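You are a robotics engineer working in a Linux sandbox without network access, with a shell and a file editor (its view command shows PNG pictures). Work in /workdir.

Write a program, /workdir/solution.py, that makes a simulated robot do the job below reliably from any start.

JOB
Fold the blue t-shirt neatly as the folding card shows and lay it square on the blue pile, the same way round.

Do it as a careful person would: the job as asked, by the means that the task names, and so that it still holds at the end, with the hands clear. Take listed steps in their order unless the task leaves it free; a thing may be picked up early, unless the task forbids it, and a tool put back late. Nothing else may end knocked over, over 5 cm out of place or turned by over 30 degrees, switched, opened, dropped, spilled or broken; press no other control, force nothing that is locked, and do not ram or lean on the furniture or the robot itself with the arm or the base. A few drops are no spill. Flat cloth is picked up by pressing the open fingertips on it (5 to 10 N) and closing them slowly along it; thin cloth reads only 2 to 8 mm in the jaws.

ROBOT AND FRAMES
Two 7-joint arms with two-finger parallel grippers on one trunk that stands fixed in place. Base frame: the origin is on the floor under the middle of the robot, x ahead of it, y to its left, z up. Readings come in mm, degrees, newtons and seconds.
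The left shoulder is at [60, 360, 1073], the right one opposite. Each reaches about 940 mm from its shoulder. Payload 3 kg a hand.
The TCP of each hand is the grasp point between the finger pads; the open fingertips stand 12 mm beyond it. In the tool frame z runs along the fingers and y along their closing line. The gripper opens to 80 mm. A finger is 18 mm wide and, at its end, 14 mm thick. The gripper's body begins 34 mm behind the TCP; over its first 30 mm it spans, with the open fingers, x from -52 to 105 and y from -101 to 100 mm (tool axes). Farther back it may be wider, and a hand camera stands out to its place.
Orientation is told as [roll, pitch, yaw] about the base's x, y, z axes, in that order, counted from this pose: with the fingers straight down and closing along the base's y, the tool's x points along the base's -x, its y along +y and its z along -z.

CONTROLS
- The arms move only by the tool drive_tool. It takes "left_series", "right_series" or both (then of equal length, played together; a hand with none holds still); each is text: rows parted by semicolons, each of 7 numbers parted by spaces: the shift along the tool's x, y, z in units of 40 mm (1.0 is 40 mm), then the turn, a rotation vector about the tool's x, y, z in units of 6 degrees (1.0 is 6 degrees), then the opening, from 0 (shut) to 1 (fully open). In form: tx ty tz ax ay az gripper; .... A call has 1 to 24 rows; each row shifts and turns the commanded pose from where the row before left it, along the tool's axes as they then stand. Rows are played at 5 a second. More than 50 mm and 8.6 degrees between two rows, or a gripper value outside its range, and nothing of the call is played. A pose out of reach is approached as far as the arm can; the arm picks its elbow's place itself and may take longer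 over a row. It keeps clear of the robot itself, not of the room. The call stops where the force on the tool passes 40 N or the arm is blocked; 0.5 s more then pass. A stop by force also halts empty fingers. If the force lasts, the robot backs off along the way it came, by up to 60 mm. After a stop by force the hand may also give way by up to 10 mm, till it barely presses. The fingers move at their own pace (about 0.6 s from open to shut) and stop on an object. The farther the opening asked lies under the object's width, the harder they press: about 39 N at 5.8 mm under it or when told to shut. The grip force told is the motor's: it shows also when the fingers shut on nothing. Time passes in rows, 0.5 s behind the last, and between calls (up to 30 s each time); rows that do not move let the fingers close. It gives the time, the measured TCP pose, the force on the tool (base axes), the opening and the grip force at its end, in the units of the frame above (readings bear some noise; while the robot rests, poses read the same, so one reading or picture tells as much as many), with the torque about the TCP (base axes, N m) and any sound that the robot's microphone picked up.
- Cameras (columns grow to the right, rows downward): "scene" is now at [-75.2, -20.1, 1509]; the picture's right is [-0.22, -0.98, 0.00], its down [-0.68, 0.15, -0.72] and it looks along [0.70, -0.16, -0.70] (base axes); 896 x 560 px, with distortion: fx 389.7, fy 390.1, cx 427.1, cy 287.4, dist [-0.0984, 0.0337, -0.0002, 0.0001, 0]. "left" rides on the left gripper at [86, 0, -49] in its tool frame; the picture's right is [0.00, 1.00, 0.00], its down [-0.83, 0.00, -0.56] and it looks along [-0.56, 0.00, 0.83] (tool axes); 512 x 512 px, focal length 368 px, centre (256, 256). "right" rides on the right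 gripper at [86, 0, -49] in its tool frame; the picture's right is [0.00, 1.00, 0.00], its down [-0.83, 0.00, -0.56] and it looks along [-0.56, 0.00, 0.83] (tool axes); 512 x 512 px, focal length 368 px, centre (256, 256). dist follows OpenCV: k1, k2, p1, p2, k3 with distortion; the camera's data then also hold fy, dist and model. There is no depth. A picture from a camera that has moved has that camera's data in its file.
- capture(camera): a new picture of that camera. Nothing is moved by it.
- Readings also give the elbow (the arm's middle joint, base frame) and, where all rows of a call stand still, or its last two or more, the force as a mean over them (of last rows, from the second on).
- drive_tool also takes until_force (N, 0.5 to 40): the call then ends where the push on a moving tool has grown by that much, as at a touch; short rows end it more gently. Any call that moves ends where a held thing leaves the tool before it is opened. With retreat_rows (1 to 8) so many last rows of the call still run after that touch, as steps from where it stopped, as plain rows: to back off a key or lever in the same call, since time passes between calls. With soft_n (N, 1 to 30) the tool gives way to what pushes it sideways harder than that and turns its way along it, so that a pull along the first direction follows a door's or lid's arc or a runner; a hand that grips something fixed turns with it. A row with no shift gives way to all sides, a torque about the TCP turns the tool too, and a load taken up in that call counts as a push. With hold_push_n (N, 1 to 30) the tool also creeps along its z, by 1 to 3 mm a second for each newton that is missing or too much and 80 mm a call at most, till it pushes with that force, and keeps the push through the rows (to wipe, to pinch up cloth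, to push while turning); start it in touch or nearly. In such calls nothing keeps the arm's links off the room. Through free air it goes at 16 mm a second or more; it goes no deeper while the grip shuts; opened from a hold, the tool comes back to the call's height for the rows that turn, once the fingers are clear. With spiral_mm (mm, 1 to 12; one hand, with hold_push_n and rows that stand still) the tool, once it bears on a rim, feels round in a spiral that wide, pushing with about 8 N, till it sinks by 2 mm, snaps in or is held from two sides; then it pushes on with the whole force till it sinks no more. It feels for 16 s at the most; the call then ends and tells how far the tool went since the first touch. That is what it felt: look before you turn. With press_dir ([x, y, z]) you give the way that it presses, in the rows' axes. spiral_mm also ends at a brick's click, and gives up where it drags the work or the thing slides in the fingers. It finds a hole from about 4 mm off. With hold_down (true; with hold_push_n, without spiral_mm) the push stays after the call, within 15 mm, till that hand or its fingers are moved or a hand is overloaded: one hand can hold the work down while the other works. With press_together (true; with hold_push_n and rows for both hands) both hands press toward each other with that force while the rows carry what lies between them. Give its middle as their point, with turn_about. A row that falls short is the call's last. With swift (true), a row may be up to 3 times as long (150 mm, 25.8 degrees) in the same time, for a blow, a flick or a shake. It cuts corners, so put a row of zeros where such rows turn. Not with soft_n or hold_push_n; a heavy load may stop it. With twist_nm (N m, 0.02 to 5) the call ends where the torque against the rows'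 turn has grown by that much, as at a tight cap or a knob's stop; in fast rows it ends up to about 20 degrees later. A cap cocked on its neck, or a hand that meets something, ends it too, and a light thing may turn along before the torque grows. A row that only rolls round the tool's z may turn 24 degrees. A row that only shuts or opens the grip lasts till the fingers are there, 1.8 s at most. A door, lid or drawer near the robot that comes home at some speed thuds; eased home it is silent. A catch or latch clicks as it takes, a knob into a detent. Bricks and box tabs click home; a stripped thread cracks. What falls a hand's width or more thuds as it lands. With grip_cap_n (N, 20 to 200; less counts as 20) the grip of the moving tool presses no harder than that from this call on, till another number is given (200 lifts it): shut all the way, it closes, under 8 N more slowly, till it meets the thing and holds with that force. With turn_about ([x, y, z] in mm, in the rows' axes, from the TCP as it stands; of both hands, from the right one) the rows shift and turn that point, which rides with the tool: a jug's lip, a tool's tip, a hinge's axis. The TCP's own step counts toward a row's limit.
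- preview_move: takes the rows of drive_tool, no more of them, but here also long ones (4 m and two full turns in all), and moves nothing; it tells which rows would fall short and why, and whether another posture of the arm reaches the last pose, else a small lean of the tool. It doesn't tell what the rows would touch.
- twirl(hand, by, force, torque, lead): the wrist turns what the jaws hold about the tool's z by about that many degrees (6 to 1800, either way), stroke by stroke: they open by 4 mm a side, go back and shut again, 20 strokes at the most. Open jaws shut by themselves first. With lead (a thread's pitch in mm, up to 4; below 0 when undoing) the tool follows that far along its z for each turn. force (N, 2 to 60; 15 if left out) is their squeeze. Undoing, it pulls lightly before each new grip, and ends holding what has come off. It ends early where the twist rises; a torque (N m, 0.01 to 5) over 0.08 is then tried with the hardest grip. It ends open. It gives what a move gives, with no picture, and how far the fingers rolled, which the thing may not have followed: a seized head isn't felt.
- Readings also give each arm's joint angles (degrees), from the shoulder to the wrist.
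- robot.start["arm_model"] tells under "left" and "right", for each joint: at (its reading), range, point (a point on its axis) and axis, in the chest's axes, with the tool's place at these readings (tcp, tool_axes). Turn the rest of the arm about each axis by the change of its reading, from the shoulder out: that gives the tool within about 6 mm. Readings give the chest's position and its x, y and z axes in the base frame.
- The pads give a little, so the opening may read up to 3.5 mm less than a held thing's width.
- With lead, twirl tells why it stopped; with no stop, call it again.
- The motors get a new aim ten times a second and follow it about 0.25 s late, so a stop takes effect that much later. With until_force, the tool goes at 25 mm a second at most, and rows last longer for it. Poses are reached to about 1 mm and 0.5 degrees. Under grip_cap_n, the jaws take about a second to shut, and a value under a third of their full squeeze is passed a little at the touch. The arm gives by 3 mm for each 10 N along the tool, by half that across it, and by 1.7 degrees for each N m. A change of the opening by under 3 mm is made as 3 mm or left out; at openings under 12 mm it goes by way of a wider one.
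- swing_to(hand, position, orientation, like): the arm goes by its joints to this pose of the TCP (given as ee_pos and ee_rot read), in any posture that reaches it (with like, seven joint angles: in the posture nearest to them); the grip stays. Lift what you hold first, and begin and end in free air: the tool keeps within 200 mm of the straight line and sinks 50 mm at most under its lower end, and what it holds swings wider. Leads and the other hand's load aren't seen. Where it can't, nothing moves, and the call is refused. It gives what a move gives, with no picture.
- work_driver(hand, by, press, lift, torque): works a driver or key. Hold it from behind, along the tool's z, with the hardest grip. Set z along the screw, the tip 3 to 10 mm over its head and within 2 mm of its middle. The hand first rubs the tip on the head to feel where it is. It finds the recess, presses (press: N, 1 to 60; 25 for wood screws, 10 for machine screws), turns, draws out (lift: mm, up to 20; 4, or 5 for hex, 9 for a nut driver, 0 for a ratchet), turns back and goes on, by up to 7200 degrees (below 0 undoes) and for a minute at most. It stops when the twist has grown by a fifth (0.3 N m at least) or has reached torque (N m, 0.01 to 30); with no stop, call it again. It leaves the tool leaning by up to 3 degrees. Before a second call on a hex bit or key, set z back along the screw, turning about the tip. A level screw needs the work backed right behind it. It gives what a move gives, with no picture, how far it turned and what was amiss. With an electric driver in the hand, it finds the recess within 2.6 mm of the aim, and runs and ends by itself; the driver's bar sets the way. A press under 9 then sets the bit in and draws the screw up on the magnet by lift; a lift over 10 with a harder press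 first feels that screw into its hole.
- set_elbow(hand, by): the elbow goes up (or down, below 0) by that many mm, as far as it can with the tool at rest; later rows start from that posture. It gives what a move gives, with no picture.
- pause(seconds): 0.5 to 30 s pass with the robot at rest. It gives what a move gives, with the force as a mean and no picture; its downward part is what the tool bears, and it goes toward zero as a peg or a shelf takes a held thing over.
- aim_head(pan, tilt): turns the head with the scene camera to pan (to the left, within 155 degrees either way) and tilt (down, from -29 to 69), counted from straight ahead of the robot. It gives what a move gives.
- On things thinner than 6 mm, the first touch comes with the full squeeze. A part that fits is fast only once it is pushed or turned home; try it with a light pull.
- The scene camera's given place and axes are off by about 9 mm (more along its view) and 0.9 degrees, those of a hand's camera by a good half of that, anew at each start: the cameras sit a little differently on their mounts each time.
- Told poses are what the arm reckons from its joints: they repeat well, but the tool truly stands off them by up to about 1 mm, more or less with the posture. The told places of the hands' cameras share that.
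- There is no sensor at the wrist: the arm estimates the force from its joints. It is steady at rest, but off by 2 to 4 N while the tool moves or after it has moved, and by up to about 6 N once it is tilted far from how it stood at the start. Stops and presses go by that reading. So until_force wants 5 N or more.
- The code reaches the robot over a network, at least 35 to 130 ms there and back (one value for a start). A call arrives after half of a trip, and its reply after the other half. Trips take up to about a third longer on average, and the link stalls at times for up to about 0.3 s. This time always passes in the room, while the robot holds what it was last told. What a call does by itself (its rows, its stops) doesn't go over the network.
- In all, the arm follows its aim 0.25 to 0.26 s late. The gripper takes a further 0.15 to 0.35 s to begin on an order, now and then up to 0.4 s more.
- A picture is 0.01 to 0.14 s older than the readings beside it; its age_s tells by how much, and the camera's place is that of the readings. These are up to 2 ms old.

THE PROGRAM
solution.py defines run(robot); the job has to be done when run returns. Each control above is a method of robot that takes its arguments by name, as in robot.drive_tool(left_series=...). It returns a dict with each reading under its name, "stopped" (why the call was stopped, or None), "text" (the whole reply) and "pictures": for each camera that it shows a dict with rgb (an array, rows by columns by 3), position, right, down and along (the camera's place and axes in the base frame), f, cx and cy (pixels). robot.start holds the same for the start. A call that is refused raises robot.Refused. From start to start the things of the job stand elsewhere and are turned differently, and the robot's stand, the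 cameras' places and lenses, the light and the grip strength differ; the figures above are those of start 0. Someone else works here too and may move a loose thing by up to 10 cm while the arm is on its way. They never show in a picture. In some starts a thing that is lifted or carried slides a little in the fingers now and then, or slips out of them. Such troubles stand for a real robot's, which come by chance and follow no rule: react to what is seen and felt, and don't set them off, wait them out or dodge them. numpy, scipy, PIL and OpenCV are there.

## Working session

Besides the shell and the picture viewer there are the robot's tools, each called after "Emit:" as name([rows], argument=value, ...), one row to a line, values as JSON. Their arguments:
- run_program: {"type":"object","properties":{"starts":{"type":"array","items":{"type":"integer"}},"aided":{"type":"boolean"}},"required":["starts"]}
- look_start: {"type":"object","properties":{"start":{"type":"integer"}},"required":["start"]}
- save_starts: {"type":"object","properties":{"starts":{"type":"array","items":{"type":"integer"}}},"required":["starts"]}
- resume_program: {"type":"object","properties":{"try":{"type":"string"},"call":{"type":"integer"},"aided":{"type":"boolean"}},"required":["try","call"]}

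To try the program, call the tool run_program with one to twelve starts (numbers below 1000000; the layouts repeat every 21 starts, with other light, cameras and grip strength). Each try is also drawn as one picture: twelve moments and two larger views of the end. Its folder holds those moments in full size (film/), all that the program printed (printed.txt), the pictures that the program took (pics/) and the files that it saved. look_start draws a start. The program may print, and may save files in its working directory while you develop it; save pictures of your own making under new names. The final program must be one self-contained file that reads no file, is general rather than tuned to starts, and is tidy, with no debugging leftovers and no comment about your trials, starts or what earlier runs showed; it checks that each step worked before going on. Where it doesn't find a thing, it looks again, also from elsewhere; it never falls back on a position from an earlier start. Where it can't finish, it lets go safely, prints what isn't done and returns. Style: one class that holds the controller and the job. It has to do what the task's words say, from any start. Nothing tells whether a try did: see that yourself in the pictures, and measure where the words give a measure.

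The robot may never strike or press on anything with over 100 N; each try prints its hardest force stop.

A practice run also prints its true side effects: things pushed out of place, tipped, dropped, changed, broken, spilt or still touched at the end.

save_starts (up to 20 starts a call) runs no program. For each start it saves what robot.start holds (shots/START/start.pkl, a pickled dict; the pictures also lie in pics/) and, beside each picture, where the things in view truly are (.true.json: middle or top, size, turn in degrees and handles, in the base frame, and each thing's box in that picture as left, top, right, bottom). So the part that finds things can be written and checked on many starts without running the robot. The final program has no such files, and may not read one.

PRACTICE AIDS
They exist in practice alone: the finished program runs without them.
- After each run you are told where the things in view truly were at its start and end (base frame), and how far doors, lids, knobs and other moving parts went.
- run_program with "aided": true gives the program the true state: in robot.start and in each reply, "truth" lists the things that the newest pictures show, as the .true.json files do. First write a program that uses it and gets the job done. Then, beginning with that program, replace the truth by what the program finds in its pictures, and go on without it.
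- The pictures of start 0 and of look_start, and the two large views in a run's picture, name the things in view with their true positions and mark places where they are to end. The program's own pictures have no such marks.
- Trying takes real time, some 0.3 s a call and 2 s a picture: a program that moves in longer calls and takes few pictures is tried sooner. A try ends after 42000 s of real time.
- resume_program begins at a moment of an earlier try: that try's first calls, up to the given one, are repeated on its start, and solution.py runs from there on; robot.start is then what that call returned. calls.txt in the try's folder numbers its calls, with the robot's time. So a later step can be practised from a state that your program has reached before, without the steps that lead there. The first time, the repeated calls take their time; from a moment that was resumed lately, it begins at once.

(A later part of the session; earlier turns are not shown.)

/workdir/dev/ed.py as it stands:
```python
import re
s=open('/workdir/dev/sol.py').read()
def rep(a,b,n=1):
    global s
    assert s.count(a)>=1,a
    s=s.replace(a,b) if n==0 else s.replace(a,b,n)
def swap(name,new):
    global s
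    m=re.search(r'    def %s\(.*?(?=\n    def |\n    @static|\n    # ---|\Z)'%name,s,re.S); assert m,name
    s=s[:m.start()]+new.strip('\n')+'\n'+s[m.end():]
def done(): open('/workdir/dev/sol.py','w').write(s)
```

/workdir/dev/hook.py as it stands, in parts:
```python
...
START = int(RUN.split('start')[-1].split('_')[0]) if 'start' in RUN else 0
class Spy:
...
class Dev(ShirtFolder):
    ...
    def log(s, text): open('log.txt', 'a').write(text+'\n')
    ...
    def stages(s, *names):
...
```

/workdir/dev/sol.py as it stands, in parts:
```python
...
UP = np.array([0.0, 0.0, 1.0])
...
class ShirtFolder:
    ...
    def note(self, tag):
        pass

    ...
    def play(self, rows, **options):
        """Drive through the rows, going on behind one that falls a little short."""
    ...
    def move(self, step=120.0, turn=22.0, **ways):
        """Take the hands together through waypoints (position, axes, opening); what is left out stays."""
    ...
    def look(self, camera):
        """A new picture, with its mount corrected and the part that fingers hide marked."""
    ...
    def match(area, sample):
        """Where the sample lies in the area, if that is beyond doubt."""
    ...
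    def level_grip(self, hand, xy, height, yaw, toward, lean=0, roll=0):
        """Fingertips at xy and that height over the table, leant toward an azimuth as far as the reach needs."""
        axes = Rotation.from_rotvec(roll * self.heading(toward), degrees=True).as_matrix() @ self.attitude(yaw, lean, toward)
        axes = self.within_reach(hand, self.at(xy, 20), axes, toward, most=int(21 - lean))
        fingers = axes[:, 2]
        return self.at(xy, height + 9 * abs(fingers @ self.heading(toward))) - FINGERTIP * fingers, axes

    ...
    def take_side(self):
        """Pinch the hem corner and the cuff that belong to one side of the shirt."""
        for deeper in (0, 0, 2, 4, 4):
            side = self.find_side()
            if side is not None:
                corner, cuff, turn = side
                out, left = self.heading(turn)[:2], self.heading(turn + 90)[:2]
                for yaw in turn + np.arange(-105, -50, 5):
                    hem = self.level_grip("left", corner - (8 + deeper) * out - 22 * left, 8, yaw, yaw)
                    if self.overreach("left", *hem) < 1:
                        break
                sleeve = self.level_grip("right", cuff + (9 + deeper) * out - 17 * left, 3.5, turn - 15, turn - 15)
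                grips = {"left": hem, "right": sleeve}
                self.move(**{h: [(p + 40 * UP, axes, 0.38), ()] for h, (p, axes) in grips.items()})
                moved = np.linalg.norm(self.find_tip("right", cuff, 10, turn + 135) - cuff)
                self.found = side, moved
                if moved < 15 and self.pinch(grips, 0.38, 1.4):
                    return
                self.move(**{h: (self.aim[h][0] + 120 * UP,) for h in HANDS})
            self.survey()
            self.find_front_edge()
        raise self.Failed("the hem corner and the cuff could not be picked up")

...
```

View /workdir/pics/a.jpg

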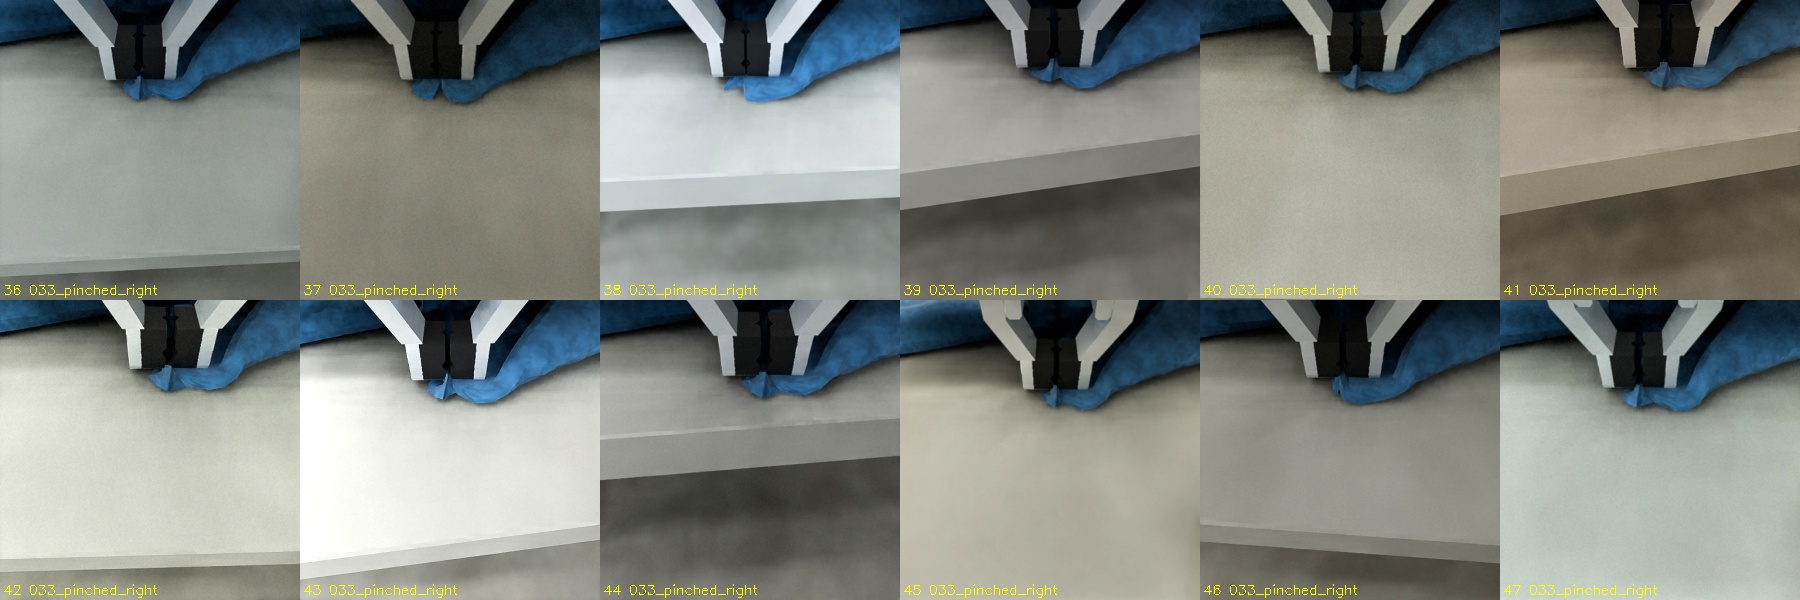

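```bash
cd /workdir; cat > /tmp/q.py <<'E'
import glob,re,sys,numpy as np
for d in sorted(glob.glob('runs/032_start*'))+sorted(glob.glob('runs/031_start*'))[:6]:
    T=open(d+'/texts.txt').read().split('\n#'); out={}
    for h in ('left','right'):
        seq=[]; cur=[]
        for t in T:
            try: w,f=[float(re.search(h+k+r': (\S+)',t).group(1)) for k in ('_grip_width','_grip_force')]
            except: continue
            if w<14: cur.append((w,f))
            elif cur: seq.append(cur); cur=[]
        print(d[5:],h[0],' | '.join('%.1f/%2.0f>%.1f/%2.0f'%(*c[0],*c[-1]) for c in seq))
E
python /tmp/q.py; grep -A40 "^#31 " runs/032_start37/texts.txt | head -30 | cut -c1-300
```

```text
032_start36 l 2.2/33>2.2/33 | 3.8/27>3.5/26 | 7.8/15>7.3/14 | 7.0/33>6.8/33
032_start36 r 3.0/ 8>2.4/ 5 | 4.3/34>4.1/33 | 8.6/ 7>5.1/32 | 7.8/24>6.8/20
032_start37 l 3.4/32>3.0/32
032_start37 r 1.9/ 5>0.4/ 0
032_start38 l 3.3/38>3.3/37 | 2.9/38>2.5/37 | 4.0/37>3.9/37 | 9.0/ 9>7.6/ 5 | 7.6/32>6.9/28
032_start38 r 1.2/37>1.2/37 | 2.9/ 3>2.1/37 | 3.8/37>3.6/37 | 7.0/15>6.8/13 | 13.9/ 3>6.6/31
032_start39 l 2.5/20>2.5/20 | 4.5/20>4.4/20 | 8.1/20>7.5/20 | 9.9/19>8.1/15
032_start39 r 3.2/ 5>2.6/ 4 | 4.0/20>3.5/21 | 7.3/18>6.8/16 | 8.5/15>7.3/13
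032_start40 l 4.1/ 7>3.5/ 5 | 4.1/22>3.8/22 | 8.4/21>7.5/19 | 13.3/ 4>7.8/21
032_start40 r 3.5/ 6>2.3/ 4 | 4.1/22>3.8/22 | 7.0/19>6.4/17 | 7.8/21>7.0/19
032_start41 l 2.7/20>2.4/21 | 4.1/20>3.8/20 | 7.8/ 6>7.3/ 6 | 8.6/16>7.6/14
032_start41 r 3.8/ 4>1.9/20 | 4.1/20>3.8/20 | 8.4/ 9>7.8/ 8 | 13.8/ 3>7.6/15
032_start42 l 2.4/22>2.1/22 | 3.8/22>3.8/22 | 8.8/18>8.0/18 | 8.8/22>7.7/19
032_start42 r 3.5/ 6>2.1/ 3 | 3.8/22>3.5/22 | 8.0/19>7.3/17 | 8.0/17>7.0/14
032_start43 l 3.2/40>2.8/41 | 4.0/41>3.8/41 | 6.0/41>6.0/41 | 7.6/22>7.0/20 | 8.0/36>7.6/33
032_start43 r 2.0/41>1.6/41 | 3.6/41>3.2/41 | 8.4/ 7>7.6/ 5 | 7.6/14>7.4/12
032_start44 l 3.1/40>3.1/40 | 3.6/40>3.4/39 | 9.1/14>8.3/11 | 9.1/14>8.3/11
032_start44 r 3.4/ 6>1.6/40 | 3.4/40>3.1/40 | 6.2/31>6.2/31 | 8.3/12>7.8/10 | 8.3/16>7.8/13
032_start45 l 2.0/41>2.0/41 | 4.5/41>4.3/41 | 7.1/41>6.9/40 | 7.6/39>6.3/34
032_start45 r 2.4/41>2.0/41 | 3.4/41>3.1/41 | 7.1/31>6.4/28 | 7.8/32>7.3/30
032_start46 l 3.1/38>3.1/38 | 3.6/38>3.6/38 | 8.1/14>7.6/12 | 7.8/32>7.3/30
032_start46 r 2.5/16>2.2/15 | 3.6/38>3.6/38 | 7.3/11>7.0/ 9 | 8.7/ 8>8.4/ 6
032_start47 l 2.3/37>2.3/37 | 3.6/37>3.4/37 | 8.3/11>7.8/ 9 | 9.1/29>7.8/24
032_start47 r 3.4/ 6>1.3/37 | 3.6/37>3.6/37 | 7.8/11>7.0/ 9 | 6.5/37>6.5/37
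031_start24 l 3.0/ 3>2.0/29 | 4.2/29>4.0/29 | 8.6/ 9>8.0/ 7 | 8.4/24>7.4/22
031_start24 r 2.9/ 7>2.5/ 5 | 4.0/29>3.9/29 | 8.2/12>7.2/ 8 | 8.4/12>7.8/10
031_start25 l 3.3/33>3.0/33 | 5.9/ 5>4.0/33 | 7.6/24>7.3/23 | 6.3/32>5.9/33
031_start25 r 3.0/ 9>2.3/ 6 | 3.6/32>3.6/33 | 6.6/24>5.9/23 | 6.9/29>6.3/27
031_start26 l 3.9/ 9>3.5/ 7 | 4.3/30>3.9/30 | 7.8/28>7.0/27 | 7.8/29>7.0/27
031_start26 r 3.1/ 8>2.3/ 5 | 4.3/30>3.9/31 | 8.2/10>7.0/ 8 | 8.2/27>7.4/25
031_start27 l 2.9/ 4>2.5/ 3 | 4.8/21>4.3/21 | 9.0/21>6.9/16 | 8.8/21>7.4/19
031_start27 r 3.5/ 6>2.7/ 5 | 3.8/22>3.4/21 | 7.6/14>6.4/10 | 7.0/16>5.9/14
031_start28 l 3.4/31>3.4/31 | 2.9/31>2.6/31 | 4.5/31>4.0/31 | 7.7/27>7.2/26 | 8.8/31>7.8/30
031_start28 r 1.3/31>1.3/31 | 3.5/ 6>2.9/ 4 | 3.5/31>3.2/30 | 8.2/ 9>7.4/ 7 | 7.0/31>6.6/31
031_start29 l 3.6/11>3.6/11 | 3.0/40>2.9/40 | 4.0/40>3.4/40 | 8.6/ 6>8.4/ 5 | 5.9/40>5.9/40
031_start29 r 1.1/40>1.1/40 | 3.6/14>3.0/12 | 3.4/40>3.4/40 | 6.1/32>6.1/32 | 8.2/ 8>7.4/ 5 | 7.0/30>6.5/28
#31 drive_tool {'hold_push_n': '6', 'left_series': '0.0000 0.0000 0.0000 0.0000 0.0000 0.0000 0.0000', 'right_series': '0.0000 0.0000 0.0000 0.0000 0.0000 0.0000 0.0000'}
time: 32.3
left_ee_pos: [794.6, 96.7, 758.7]
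left_ee_rot: [0.2, 0.0, -86.3]
left_force: [-1.3, -1.6, 6.2]
left_moment: [0.33, 0.15, 0.08]
left_grip_width: 3.4
left_grip_force: 31.8
left_joint angles: [22.3, 69.8, -4.7, 53.3, 5.2, 56.9, -68.4]
left_elbow: [363.1, 243.1, 1104.9]
right_ee_pos: [647.6, -200.9, 755.3]
right_ee_rot: [0.0, -0.1, 3.4]
right_force: [0.0, -2.7, 5.7]
right_moment: [0.26, 0.22, 0.26]
right_grip_width: 1.9
right_grip_force: 4.8
right_joint angles: [17.4, 40.2, -2.1, 111.7, 3.0, 28.2, 9.7]
right_elbow: [316.0, -282.9, 1261.0]
left joints allow a turn about the tool's z of: [150.0, -200.0]
right joints allow a turn about the tool's z of: [140.0, -260.0]
chest position: [-0.3, 0.0, 1072.8]
chest axes: [[1.0, 0.0, 0.0003], [0.0, 1.0, 0.0], [-0.0003, 0.0, 1.0]]
head pan, tilt: [-5.0, 45.0]
#34 drive_tool {'swift': 'True', 'left_series': '0.0000 0.0039 -1.1250 0.0000 0.0000 0.0000 0.0000; 0.0000 0.', 'right_series': '-0.0020 0.0000 -1.1250 0.0000 0.0000 0.0000 0.0000; -0.0020 '}
time: 35.9
left_ee_pos: [642.8, 183.4, 1487.5]
left_ee_rot: [44.8, -0.2, -89.9]
left_force: [1.6, -0.6, -2.3]
left_mean force: [0.81, -1.1, -1.53]
left_moment: [-0.2, -0.02, -0.08]
```

```bash
cd /workdir; cat > /tmp/e.py <<'E'
exec(open('/workdir/dev/ed.py').read())
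rep('''sleeve = self.level_grip("right", cuff + (9 + deeper) * out - 17 * left, 3.5, turn - 15, turn - 15)''',
'''sleeve = self.level_grip("right", cuff + (self.p.get("cuff_out", 9) + deeper) * out - self.p.get("cuff_in", 17) * left, 3.5, turn - 15, turn - 15, 0, self.p.get("cuff_roll", 0))''')
done()
E
python /tmp/e.py; cat > dev/r17.py <<'E'
class T(Dev):
    def tell(s, tag):
        l=s.state; s.log('   %s L %.1f/%.0f R %.1f/%.0f t%.1f'%(tag,l['left_grip_width'],l['left_grip_force'],l['right_grip_width'],l['right_grip_force'],l['time']))
    def pinch(s, grips, opening, least, force=6, rows=1, step=120):
        force=s.p['f']; mode=s.p['mode']
        s.move(step=step, **{h: [(p + 40 * UP, axes, opening), (p + 8 * UP,), (p,)] for h, (p, axes) in grips.items()})
        s.play({h: [(*s.aim[h], opening)] * 2 for h in grips}, hold_push_n=force); s.note('pressed')
        s.play({h: [(*s.aim[h], 0)] for h in grips}, hold_push_n=force, **({'grip_cap_n':35} if mode==0 else {})); s.tell('closed')
        s.note('pinched')
        s.play({h: [(s.aim[h][0]+6*UP, s.aim[h][1], 0)]*2 for h in grips}, **({'grip_cap_n':35} if mode==1 else {'grip_cap_n':200} if mode==2 else {})); s.tell('raised')
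        s.move(**{h: (s.aim[h][0]+70*UP,) for h in grips}); s.tell('lifted'); s.look('right'); s.note('up')
        return True
def run(robot):
    s = T(Spy(robot)); k=START%12; s.shots=()
    s.p.update([dict(cuff_roll=-4),dict(cuff_in=24),dict(cuff_in=21,cuff_out=12),dict(cuff_roll=-7,cuff_in=15)][k%4],f=7,mode=k//4)
    s.log(str(s.p)); s.stages('get_ready','take_side')
E
cat dev/sol.py dev/hook.py dev/r17.py > solution.py; python - <<'E'
import solution as S, numpy as np
s=S.ShirtFolder.__new__(S.ShirtFolder); s.table=740
p,a=s.level_grip('right',(640,-200),3.5,0,0,0,-4); print(p,a.round(3)); print('+y finger height', (p+a@[0,15,12])[2]-740,'-y',(p+a@[0,-15,12])[2]-740)
E
```

```text
[ 640.  -199.2  755.5] [[-1.   0.   0. ]
 [ 0.   1.  -0.1]
 [ 0.  -0.1 -1. ]]
+y finger height 2.4536528938381252 -y 4.546347106161875
```

Emit:
run_program(starts=[48,49,50,51,52,53,54,55,56,57,58,59], aided=true)

```text
start 48: the program ran to its end; ended at 34 s after 36 calls; force stops 0; side effects: gown tee is still touched; picture: runs/033_start48/film.png
truly, at the start (base frame, mm): blue t-shirt middle [779.0, -184.0, 755.0], its own corners (two of the hem, then the upper outer ends) [[844.0, 89.0, 755.0], [815.0, 77.0, 742.0], [885.0, -73.0, 771.0], [647.0, -221.0, 751.0]], the middle of its top edge [806.0, -335.0, 747.0], 32% lying open
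truly, at the end (base frame, mm): blue t-shirt middle [782.0, -183.0, 757.0], its own corners (two of the hem, then the upper outer ends) [[846.0, 79.0, 825.0], [825.0, 83.0, 742.0], [886.0, -73.0, 771.0], [646.0, -226.0, 743.0]], the middle of its top edge [807.0, -334.0, 747.0], 31% lying open

start 49: the program ran to its end; ended at 34 s after 36 calls; force stops 0; side effects: gown tee is still touched; picture: runs/033_start49/film.png
truly, at the start (base frame, mm): blue t-shirt middle [676.0, -253.0, 755.0], its own corners (two of the hem, then the upper outer ends) [[750.0, 17.0, 755.0], [721.0, 6.0, 742.0], [786.0, -146.0, 771.0], [543.0, -285.0, 751.0]], the middle of its top edge [698.0, -404.0, 747.0], 32% lying open
truly, at the end (base frame, mm): blue t-shirt middle [678.0, -250.0, 759.0], its own corners (two of the hem, then the upper outer ends) [[749.0, 19.0, 829.0], [737.0, 8.0, 741.0], [786.0, -146.0, 771.0], [538.0, -285.0, 828.0]], the middle of its top edge [697.0, -403.0, 747.0], 31% lying open; folded blue t-shirt middle [716.0, -699.0, 769.0], turned -90.0 degrees

start 50: the program ran to its end; ended at 36 s after 36 calls; force stops 0; side effects: gown tee is still touched; picture: runs/033_start50/film.png
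truly, at the start (base frame, mm): blue t-shirt middle [745.0, -171.0, 755.0], its own corners (two of the hem, then the upper outer ends) [[782.0, 107.0, 755.0], [755.0, 92.0, 742.0], [840.0, -50.0, 771.0], [618.0, -221.0, 751.0]], the middle of its top edge [788.0, -318.0, 747.0], 32% lying open
truly, at the end (base frame, mm): blue t-shirt middle [746.0, -167.0, 760.0], its own corners (two of the hem, then the upper outer ends) [[782.0, 108.0, 833.0], [772.0, 96.0, 742.0], [840.0, -50.0, 771.0], [613.0, -219.0, 828.0]], the middle of its top edge [786.0, -316.0, 747.0], 31% lying open

start 51: the program ran to its end; ended at 29 s after 36 calls; force stops 0; side effects: gown tee is still touched; picture: runs/033_start51/film.png
truly, at the start (base frame, mm): blue t-shirt middle [729.0, -205.0, 755.0], its own corners (two of the hem, then the upper outer ends) [[778.0, 71.0, 755.0], [750.0, 57.0, 742.0], [829.0, -88.0, 771.0], [599.0, -249.0, 751.0]], the middle of its top edge [765.0, -354.0, 747.0], 32% lying open
truly, at the end (base frame, mm): blue t-shirt middle [731.0, -202.0, 759.0], its own corners (two of the hem, then the upper outer ends) [[779.0, 73.0, 828.0], [769.0, 59.0, 742.0], [829.0, -88.0, 771.0], [602.0, -241.0, 817.0]], the middle of its top edge [764.0, -353.0, 747.0], 31% lying open

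start 52: the program ran to its end; ended at 37 s after 36 calls; force stops 0; side effects: gown tee is still touched; picture: runs/033_start52/film.png
truly, at the start (base frame, mm): blue t-shirt middle [760.0, -207.0, 755.0], its own corners (two of the hem, then the upper outer ends) [[842.0, 62.0, 755.0], [813.0, 52.0, 742.0], [874.0, -103.0, 771.0], [626.0, -234.0, 751.0]], the middle of its top edge [778.0, -358.0, 747.0], 32% lying open; folded blue t-shirt middle [710.0, -654.0, 769.0], turned -89.0 degrees; folded blue t-shirt middle [716.0, -662.0, 749.0], turned -91.0 degrees
truly, at the end (base frame, mm): blue t-shirt middle [761.0, -202.0, 758.0], its own corners (two of the hem, then the upper outer ends) [[839.0, 52.0, 811.0], [815.0, 61.0, 742.0], [874.0, -103.0, 771.0], [622.0, -229.0, 820.0]], the middle of its top edge [776.0, -356.0, 747.0], 31% lying open; folded blue t-shirt middle [710.0, -654.0, 769.0], turned -89.0 degrees; folded blue t-shirt middle [716.0, -662.0, 749.0], turned -91.0 degrees

start 53: the program ran to its end; ended at 36 s after 36 calls; force stops 0; side effects: gown tee is still touched; picture: runs/033_start53/film.png
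truly, at the start (base frame, mm): blue t-shirt middle [711.0, -230.0, 755.0], its own corners (two of the hem, then the upper outer ends) [[756.0, 47.0, 755.0], [729.0, 33.0, 742.0], [809.0, -112.0, 771.0], [582.0, -276.0, 751.0]], the middle of its top edge [749.0, -378.0, 747.0], 32% lying open
truly, at the end (base frame, mm): blue t-shirt middle [713.0, -226.0, 759.0], its own corners (two of the hem, then the upper outer ends) [[757.0, 49.0, 825.0], [742.0, 33.0, 742.0], [810.0, -112.0, 771.0], [576.0, -276.0, 825.0]], the middle of its top edge [747.0, -376.0, 747.0], 31% lying open

start 54: the program ran to its end; ended at 35 s after 36 calls; force stops 0; side effects: gown tee is still touched; picture: runs/033_start54/film.png
truly, at the start (base frame, mm): blue t-shirt middle [719.0, -277.0, 755.0], its own corners (two of the hem, then the upper outer ends) [[798.0, -8.0, 755.0], [769.0, -19.0, 742.0], [831.0, -172.0, 771.0], [586.0, -307.0, 751.0]], the middle of its top edge [739.0, -429.0, 747.0], 32% lying open
truly, at the end (base frame, mm): blue t-shirt middle [723.0, -272.0, 760.0], its own corners (two of the hem, then the upper outer ends) [[789.0, -18.0, 823.0], [790.0, -4.0, 786.0], [834.0, -172.0, 772.0], [583.0, -304.0, 825.0]], the middle of its top edge [737.0, -425.0, 747.0], 31% lying open

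start 55: the program ran to its end; ended at 34 s after 36 calls; force stops 0; side effects: gown tee is still touched; picture: runs/033_start55/film.png
truly, at the start (base frame, mm): blue t-shirt middle [755.0, -174.0, 755.0], its own corners (two of the hem, then the upper outer ends) [[794.0, 104.0, 755.0], [767.0, 89.0, 742.0], [851.0, -54.0, 771.0], [627.0, -223.0, 751.0]], the middle of its top edge [796.0, -321.0, 747.0], 31% lying open
truly, at the end (base frame, mm): blue t-shirt middle [757.0, -171.0, 758.0], its own corners (two of the hem, then the upper outer ends) [[793.0, 105.0, 826.0], [781.0, 90.0, 742.0], [851.0, -54.0, 771.0], [629.0, -216.0, 813.0]], the middle of its top edge [796.0, -320.0, 747.0], 31% lying open

start 56: the program ran to its end; ended at 34 s after 36 calls; force stops 0; side effects: gown tee is still touched; picture: runs/033_start56/film.png
truly, at the start (base frame, mm): blue t-shirt middle [722.0, -174.0, 755.0], its own corners (two of the hem, then the upper outer ends) [[793.0, 97.0, 755.0], [764.0, 86.0, 742.0], [831.0, -66.0, 771.0], [589.0, -208.0, 751.0]], the middle of its top edge [746.0, -325.0, 747.0], 32% lying open
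truly, at the end (base frame, mm): blue t-shirt middle [724.0, -171.0, 759.0], its own corners (two of the hem, then the upper outer ends) [[792.0, 99.0, 827.0], [782.0, 88.0, 742.0], [831.0, -66.0, 771.0], [584.0, -202.0, 817.0]], the middle of its top edge [745.0, -324.0, 747.0], 31% lying open

start 57: the program ran to its end; ended at 34 s after 36 calls; force stops 0; side effects: gown tee is still touched; picture: runs/033_start57/film.png
truly, at the start (base frame, mm): blue t-shirt middle [710.0, -250.0, 755.0], its own corners (two of the hem, then the upper outer ends) [[774.0, 23.0, 755.0], [746.0, 11.0, 742.0], [816.0, -139.0, 771.0], [578.0, -287.0, 751.0]], the middle of its top edge [738.0, -401.0, 747.0], 32% lying open
truly, at the end (base frame, mm): blue t-shirt middle [711.0, -248.0, 758.0], its own corners (two of the hem, then the upper outer ends) [[771.0, 21.0, 822.0], [754.0, 11.0, 742.0], [816.0, -139.0, 771.0], [574.0, -288.0, 825.0]], the middle of its top edge [737.0, -400.0, 747.0], 31% lying open; folded blue t-shirt middle [710.0, -704.0, 769.0], turned -89.0 degrees; folded blue t-shirt middle [716.0, -712.0, 749.0], turned -91.0 degrees

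start 58: the program ran to its end; ended at 36 s after 36 calls; force stops 0; side effects: gown tee is still touched; picture: runs/033_start58/film.png
truly, at the start (base frame, mm): blue t-shirt middle [762.0, -154.0, 755.0], its own corners (two of the hem, then the upper outer ends) [[792.0, 125.0, 755.0], [765.0, 109.0, 742.0], [854.0, -31.0, 771.0], [636.0, -207.0, 751.0]], the middle of its top edge [809.0, -300.0, 747.0], 32% lying open; folded blue t-shirt middle [764.0, -671.0, 769.0], turned -87.0 degrees
truly, at the end (base frame, mm): blue t-shirt middle [764.0, -150.0, 759.0], its own corners (two of the hem, then the upper outer ends) [[793.0, 125.0, 829.0], [780.0, 114.0, 742.0], [854.0, -31.0, 771.0], [643.0, -203.0, 813.0]], the middle of its top edge [807.0, -298.0, 747.0], 31% lying open

start 59: the program ran to its end; ended at 40 s after 36 calls; force stops 0; side effects: gown tee is still touched; picture: runs/033_start59/film.png
truly, at the start (base frame, mm): blue t-shirt middle [734.0, -141.0, 755.0], its own corners (two of the hem, then the upper outer ends) [[799.0, 133.0, 755.0], [771.0, 120.0, 742.0], [841.0, -30.0, 771.0], [602.0, -177.0, 751.0]], the middle of its top edge [761.0, -291.0, 747.0], 32% lying open
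truly, at the end (base frame, mm): blue t-shirt middle [736.0, -139.0, 758.0], its own corners (two of the hem, then the upper outer ends) [[799.0, 132.0, 827.0], [784.0, 123.0, 741.0], [841.0, -30.0, 771.0], [604.0, -170.0, 814.0]], the middle of its top edge [761.0, -290.0, 747.0], 31% lying open
```

```bash
cd /workdir; cat > dev/fp.py <<'E'
import glob,re,sys,numpy as np
for b in sys.argv[1:]:
  for d in sorted(glob.glob('runs/%s_start*'%b),key=lambda d:int(d.split('start')[1])):
    L=open(d+'/log.txt').read().split('\n'); g=lambda l,k:np.array(eval(re.search(k+r'(\[\S+)',l).group(1)))
    u=[l for l in L if ' up ' in l][0]; p=[l for l in L if 'pressed' in l][0]; o=g(u,'own')
    print(d.split('start')[1],'%-44s'%re.sub(r"[{}':,]|cuff_",'',L[0]),re.search(r'F\S+',p).group(0),' '.join(l.split(None,1)[1].replace('L ','').replace(' R ',',').split(' t')[0] for l in L if re.match('   (closed|raised|lifted)',l)),'cuff',o[3]-g(u,' R'),'hem',o[0]-g(u,' L'),o[1][2])
E
python dev/fp.py 033; python dev/s.py 033 "pinched_right@0" 6 260; O=b python dev/s.py 033 "pinched_left@0" 6 260
```

```text
48 roll -4 f 7 mode 0                           F3,5 2.1/30,1.1/1 2.1/30,1.0/0 2.1/30,1.0/0 cuff [-15 -11 -87] hem [  4  15 -10] 742
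49 in 24 f 7 mode 0                             F4,7 3.6/22,2.6/4 3.3/22,2.6/4 3.3/22,2.6/4 cuff [-20   1  -3] hem [ 3 27 -3] 741
50 in 21 out 12 f 7 mode 0                      F2,8 3.1/33,2.4/10 3.1/32,2.4/10 3.1/33,2.4/10 cuff [-20  -1  -2] hem [ 0 27  0] 742
51 roll -7 in 15 f 7 mode 0                     F5,7 3.4/42,2.1/42 3.4/42,2.1/42 3.4/42,2.1/42 cuff [-10  -2 -14] hem [ 1 29 -4] 742
52 roll -4 f 7 mode 1                           F4,8 2.7/4,2.2/33 2.5/3,2.2/33 2.5/3,2.2/33 cuff [-17   1  -8] hem [  1  14 -18] 742
53 in 24 f 7 mode 1                             F4,7 3.1/43,2.5/7 3.1/43,2.1/43 3.1/43,2.1/44 cuff [-20  -1  -3] hem [ 0 28 -5] 742
54 in 21 out 12 f 7 mode 1                      F5,8 3.8/8,3.2/5 3.0/40,2.2/40 3.0/40,2.2/40 cuff [-20   2  -3] hem [-4 15 -8] 786
55 roll -7 in 15 f 7 mode 1                     F4,7 3.2/41,2.9/6 3.2/40,1.7/41 3.2/41,1.7/41 cuff [ -8  -3 -14] hem [-1 26 -3] 742
56 roll -4 f 7 mode 2                           F5,7 3.5/14,2.3/9 3.5/14,2.3/9 3.5/14,2.3/9 cuff [-16   1 -10] hem [ 3 28 -2] 742
57 in 24 f 7 mode 2                             F5,8 2.2/31,2.5/8 2.2/31,2.5/8 2.2/31,2.5/8 cuff [-19   1  -3] hem [-1 24 -6] 742
58 in 21 out 12 f 7 mode 2                      F5,7 3.6/21,2.9/5 3.2/21,2.9/5 3.2/21,2.9/5 cuff [ -8  -1 -13] hem [ 0 24 -1] 742
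59 roll -7 in 15 f 7 mode 2                     F4,7 3.8/8,2.9/8 3.8/8,2.9/8 3.8/8,2.9/8 cuff [ -9  -2 -14] hem [ 3 28  1] 741
```

View /workdir/pics/a.jpg

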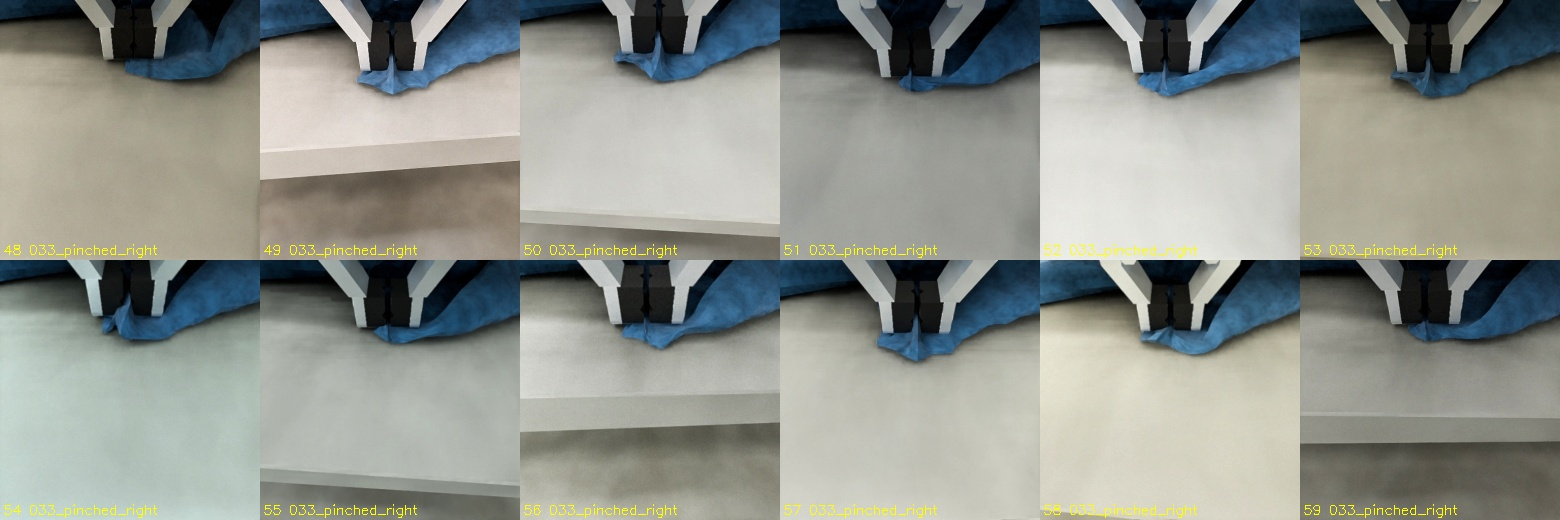

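View /workdir/pics/b.jpg

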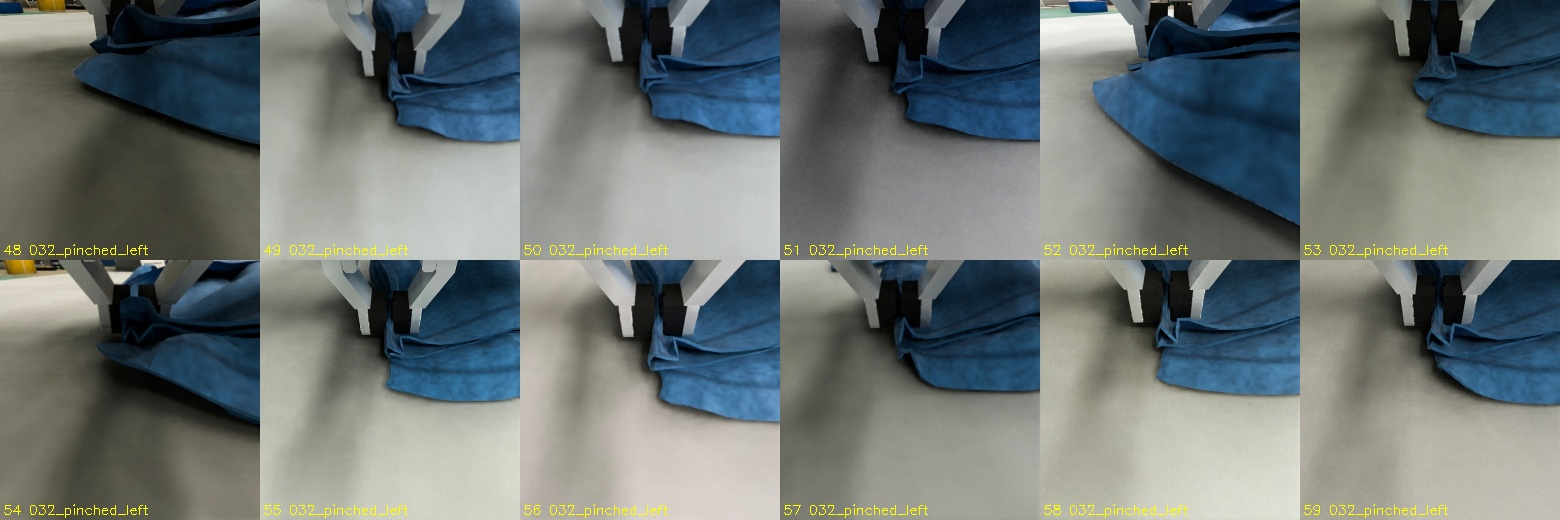

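```bash
cd /workdir; ls; ls dev
```

```text
dev
pics
runs
shots
solution.py
start0
base.py
c1.py
c2.py
c3.py
c4.py
c5.py
c9.py
cal.py
chain.py
e1.py
e2.py
e3.py
e4.py
e5.py
e6.py
ed.py
ev.py
fake.py
fix010.pkl
fp.py
g.py
hg.py
hm.py
hook.py
k2.py
k3.py
kin.py
l.sh
m.py
mk.sh
oc.py
pinches.py
r1.py
r10.py
r11.py
r12.py
r13.py
r14.py
r15.py
r16.py
r17.py
r2.py
r3.py
r4.py
r5.py
r6.py
r7.py
r8.py
r9.py
s.py
sk.py
sol.py
sol_017.py
sol_020.py
sol_025.py
sol_027.py
sol_030.py
sol_031.py
sol_032.py
st.py
t1.py
t2.py
t3.py
t4.py
t5.py
tl.py
tw.py
v.py
```

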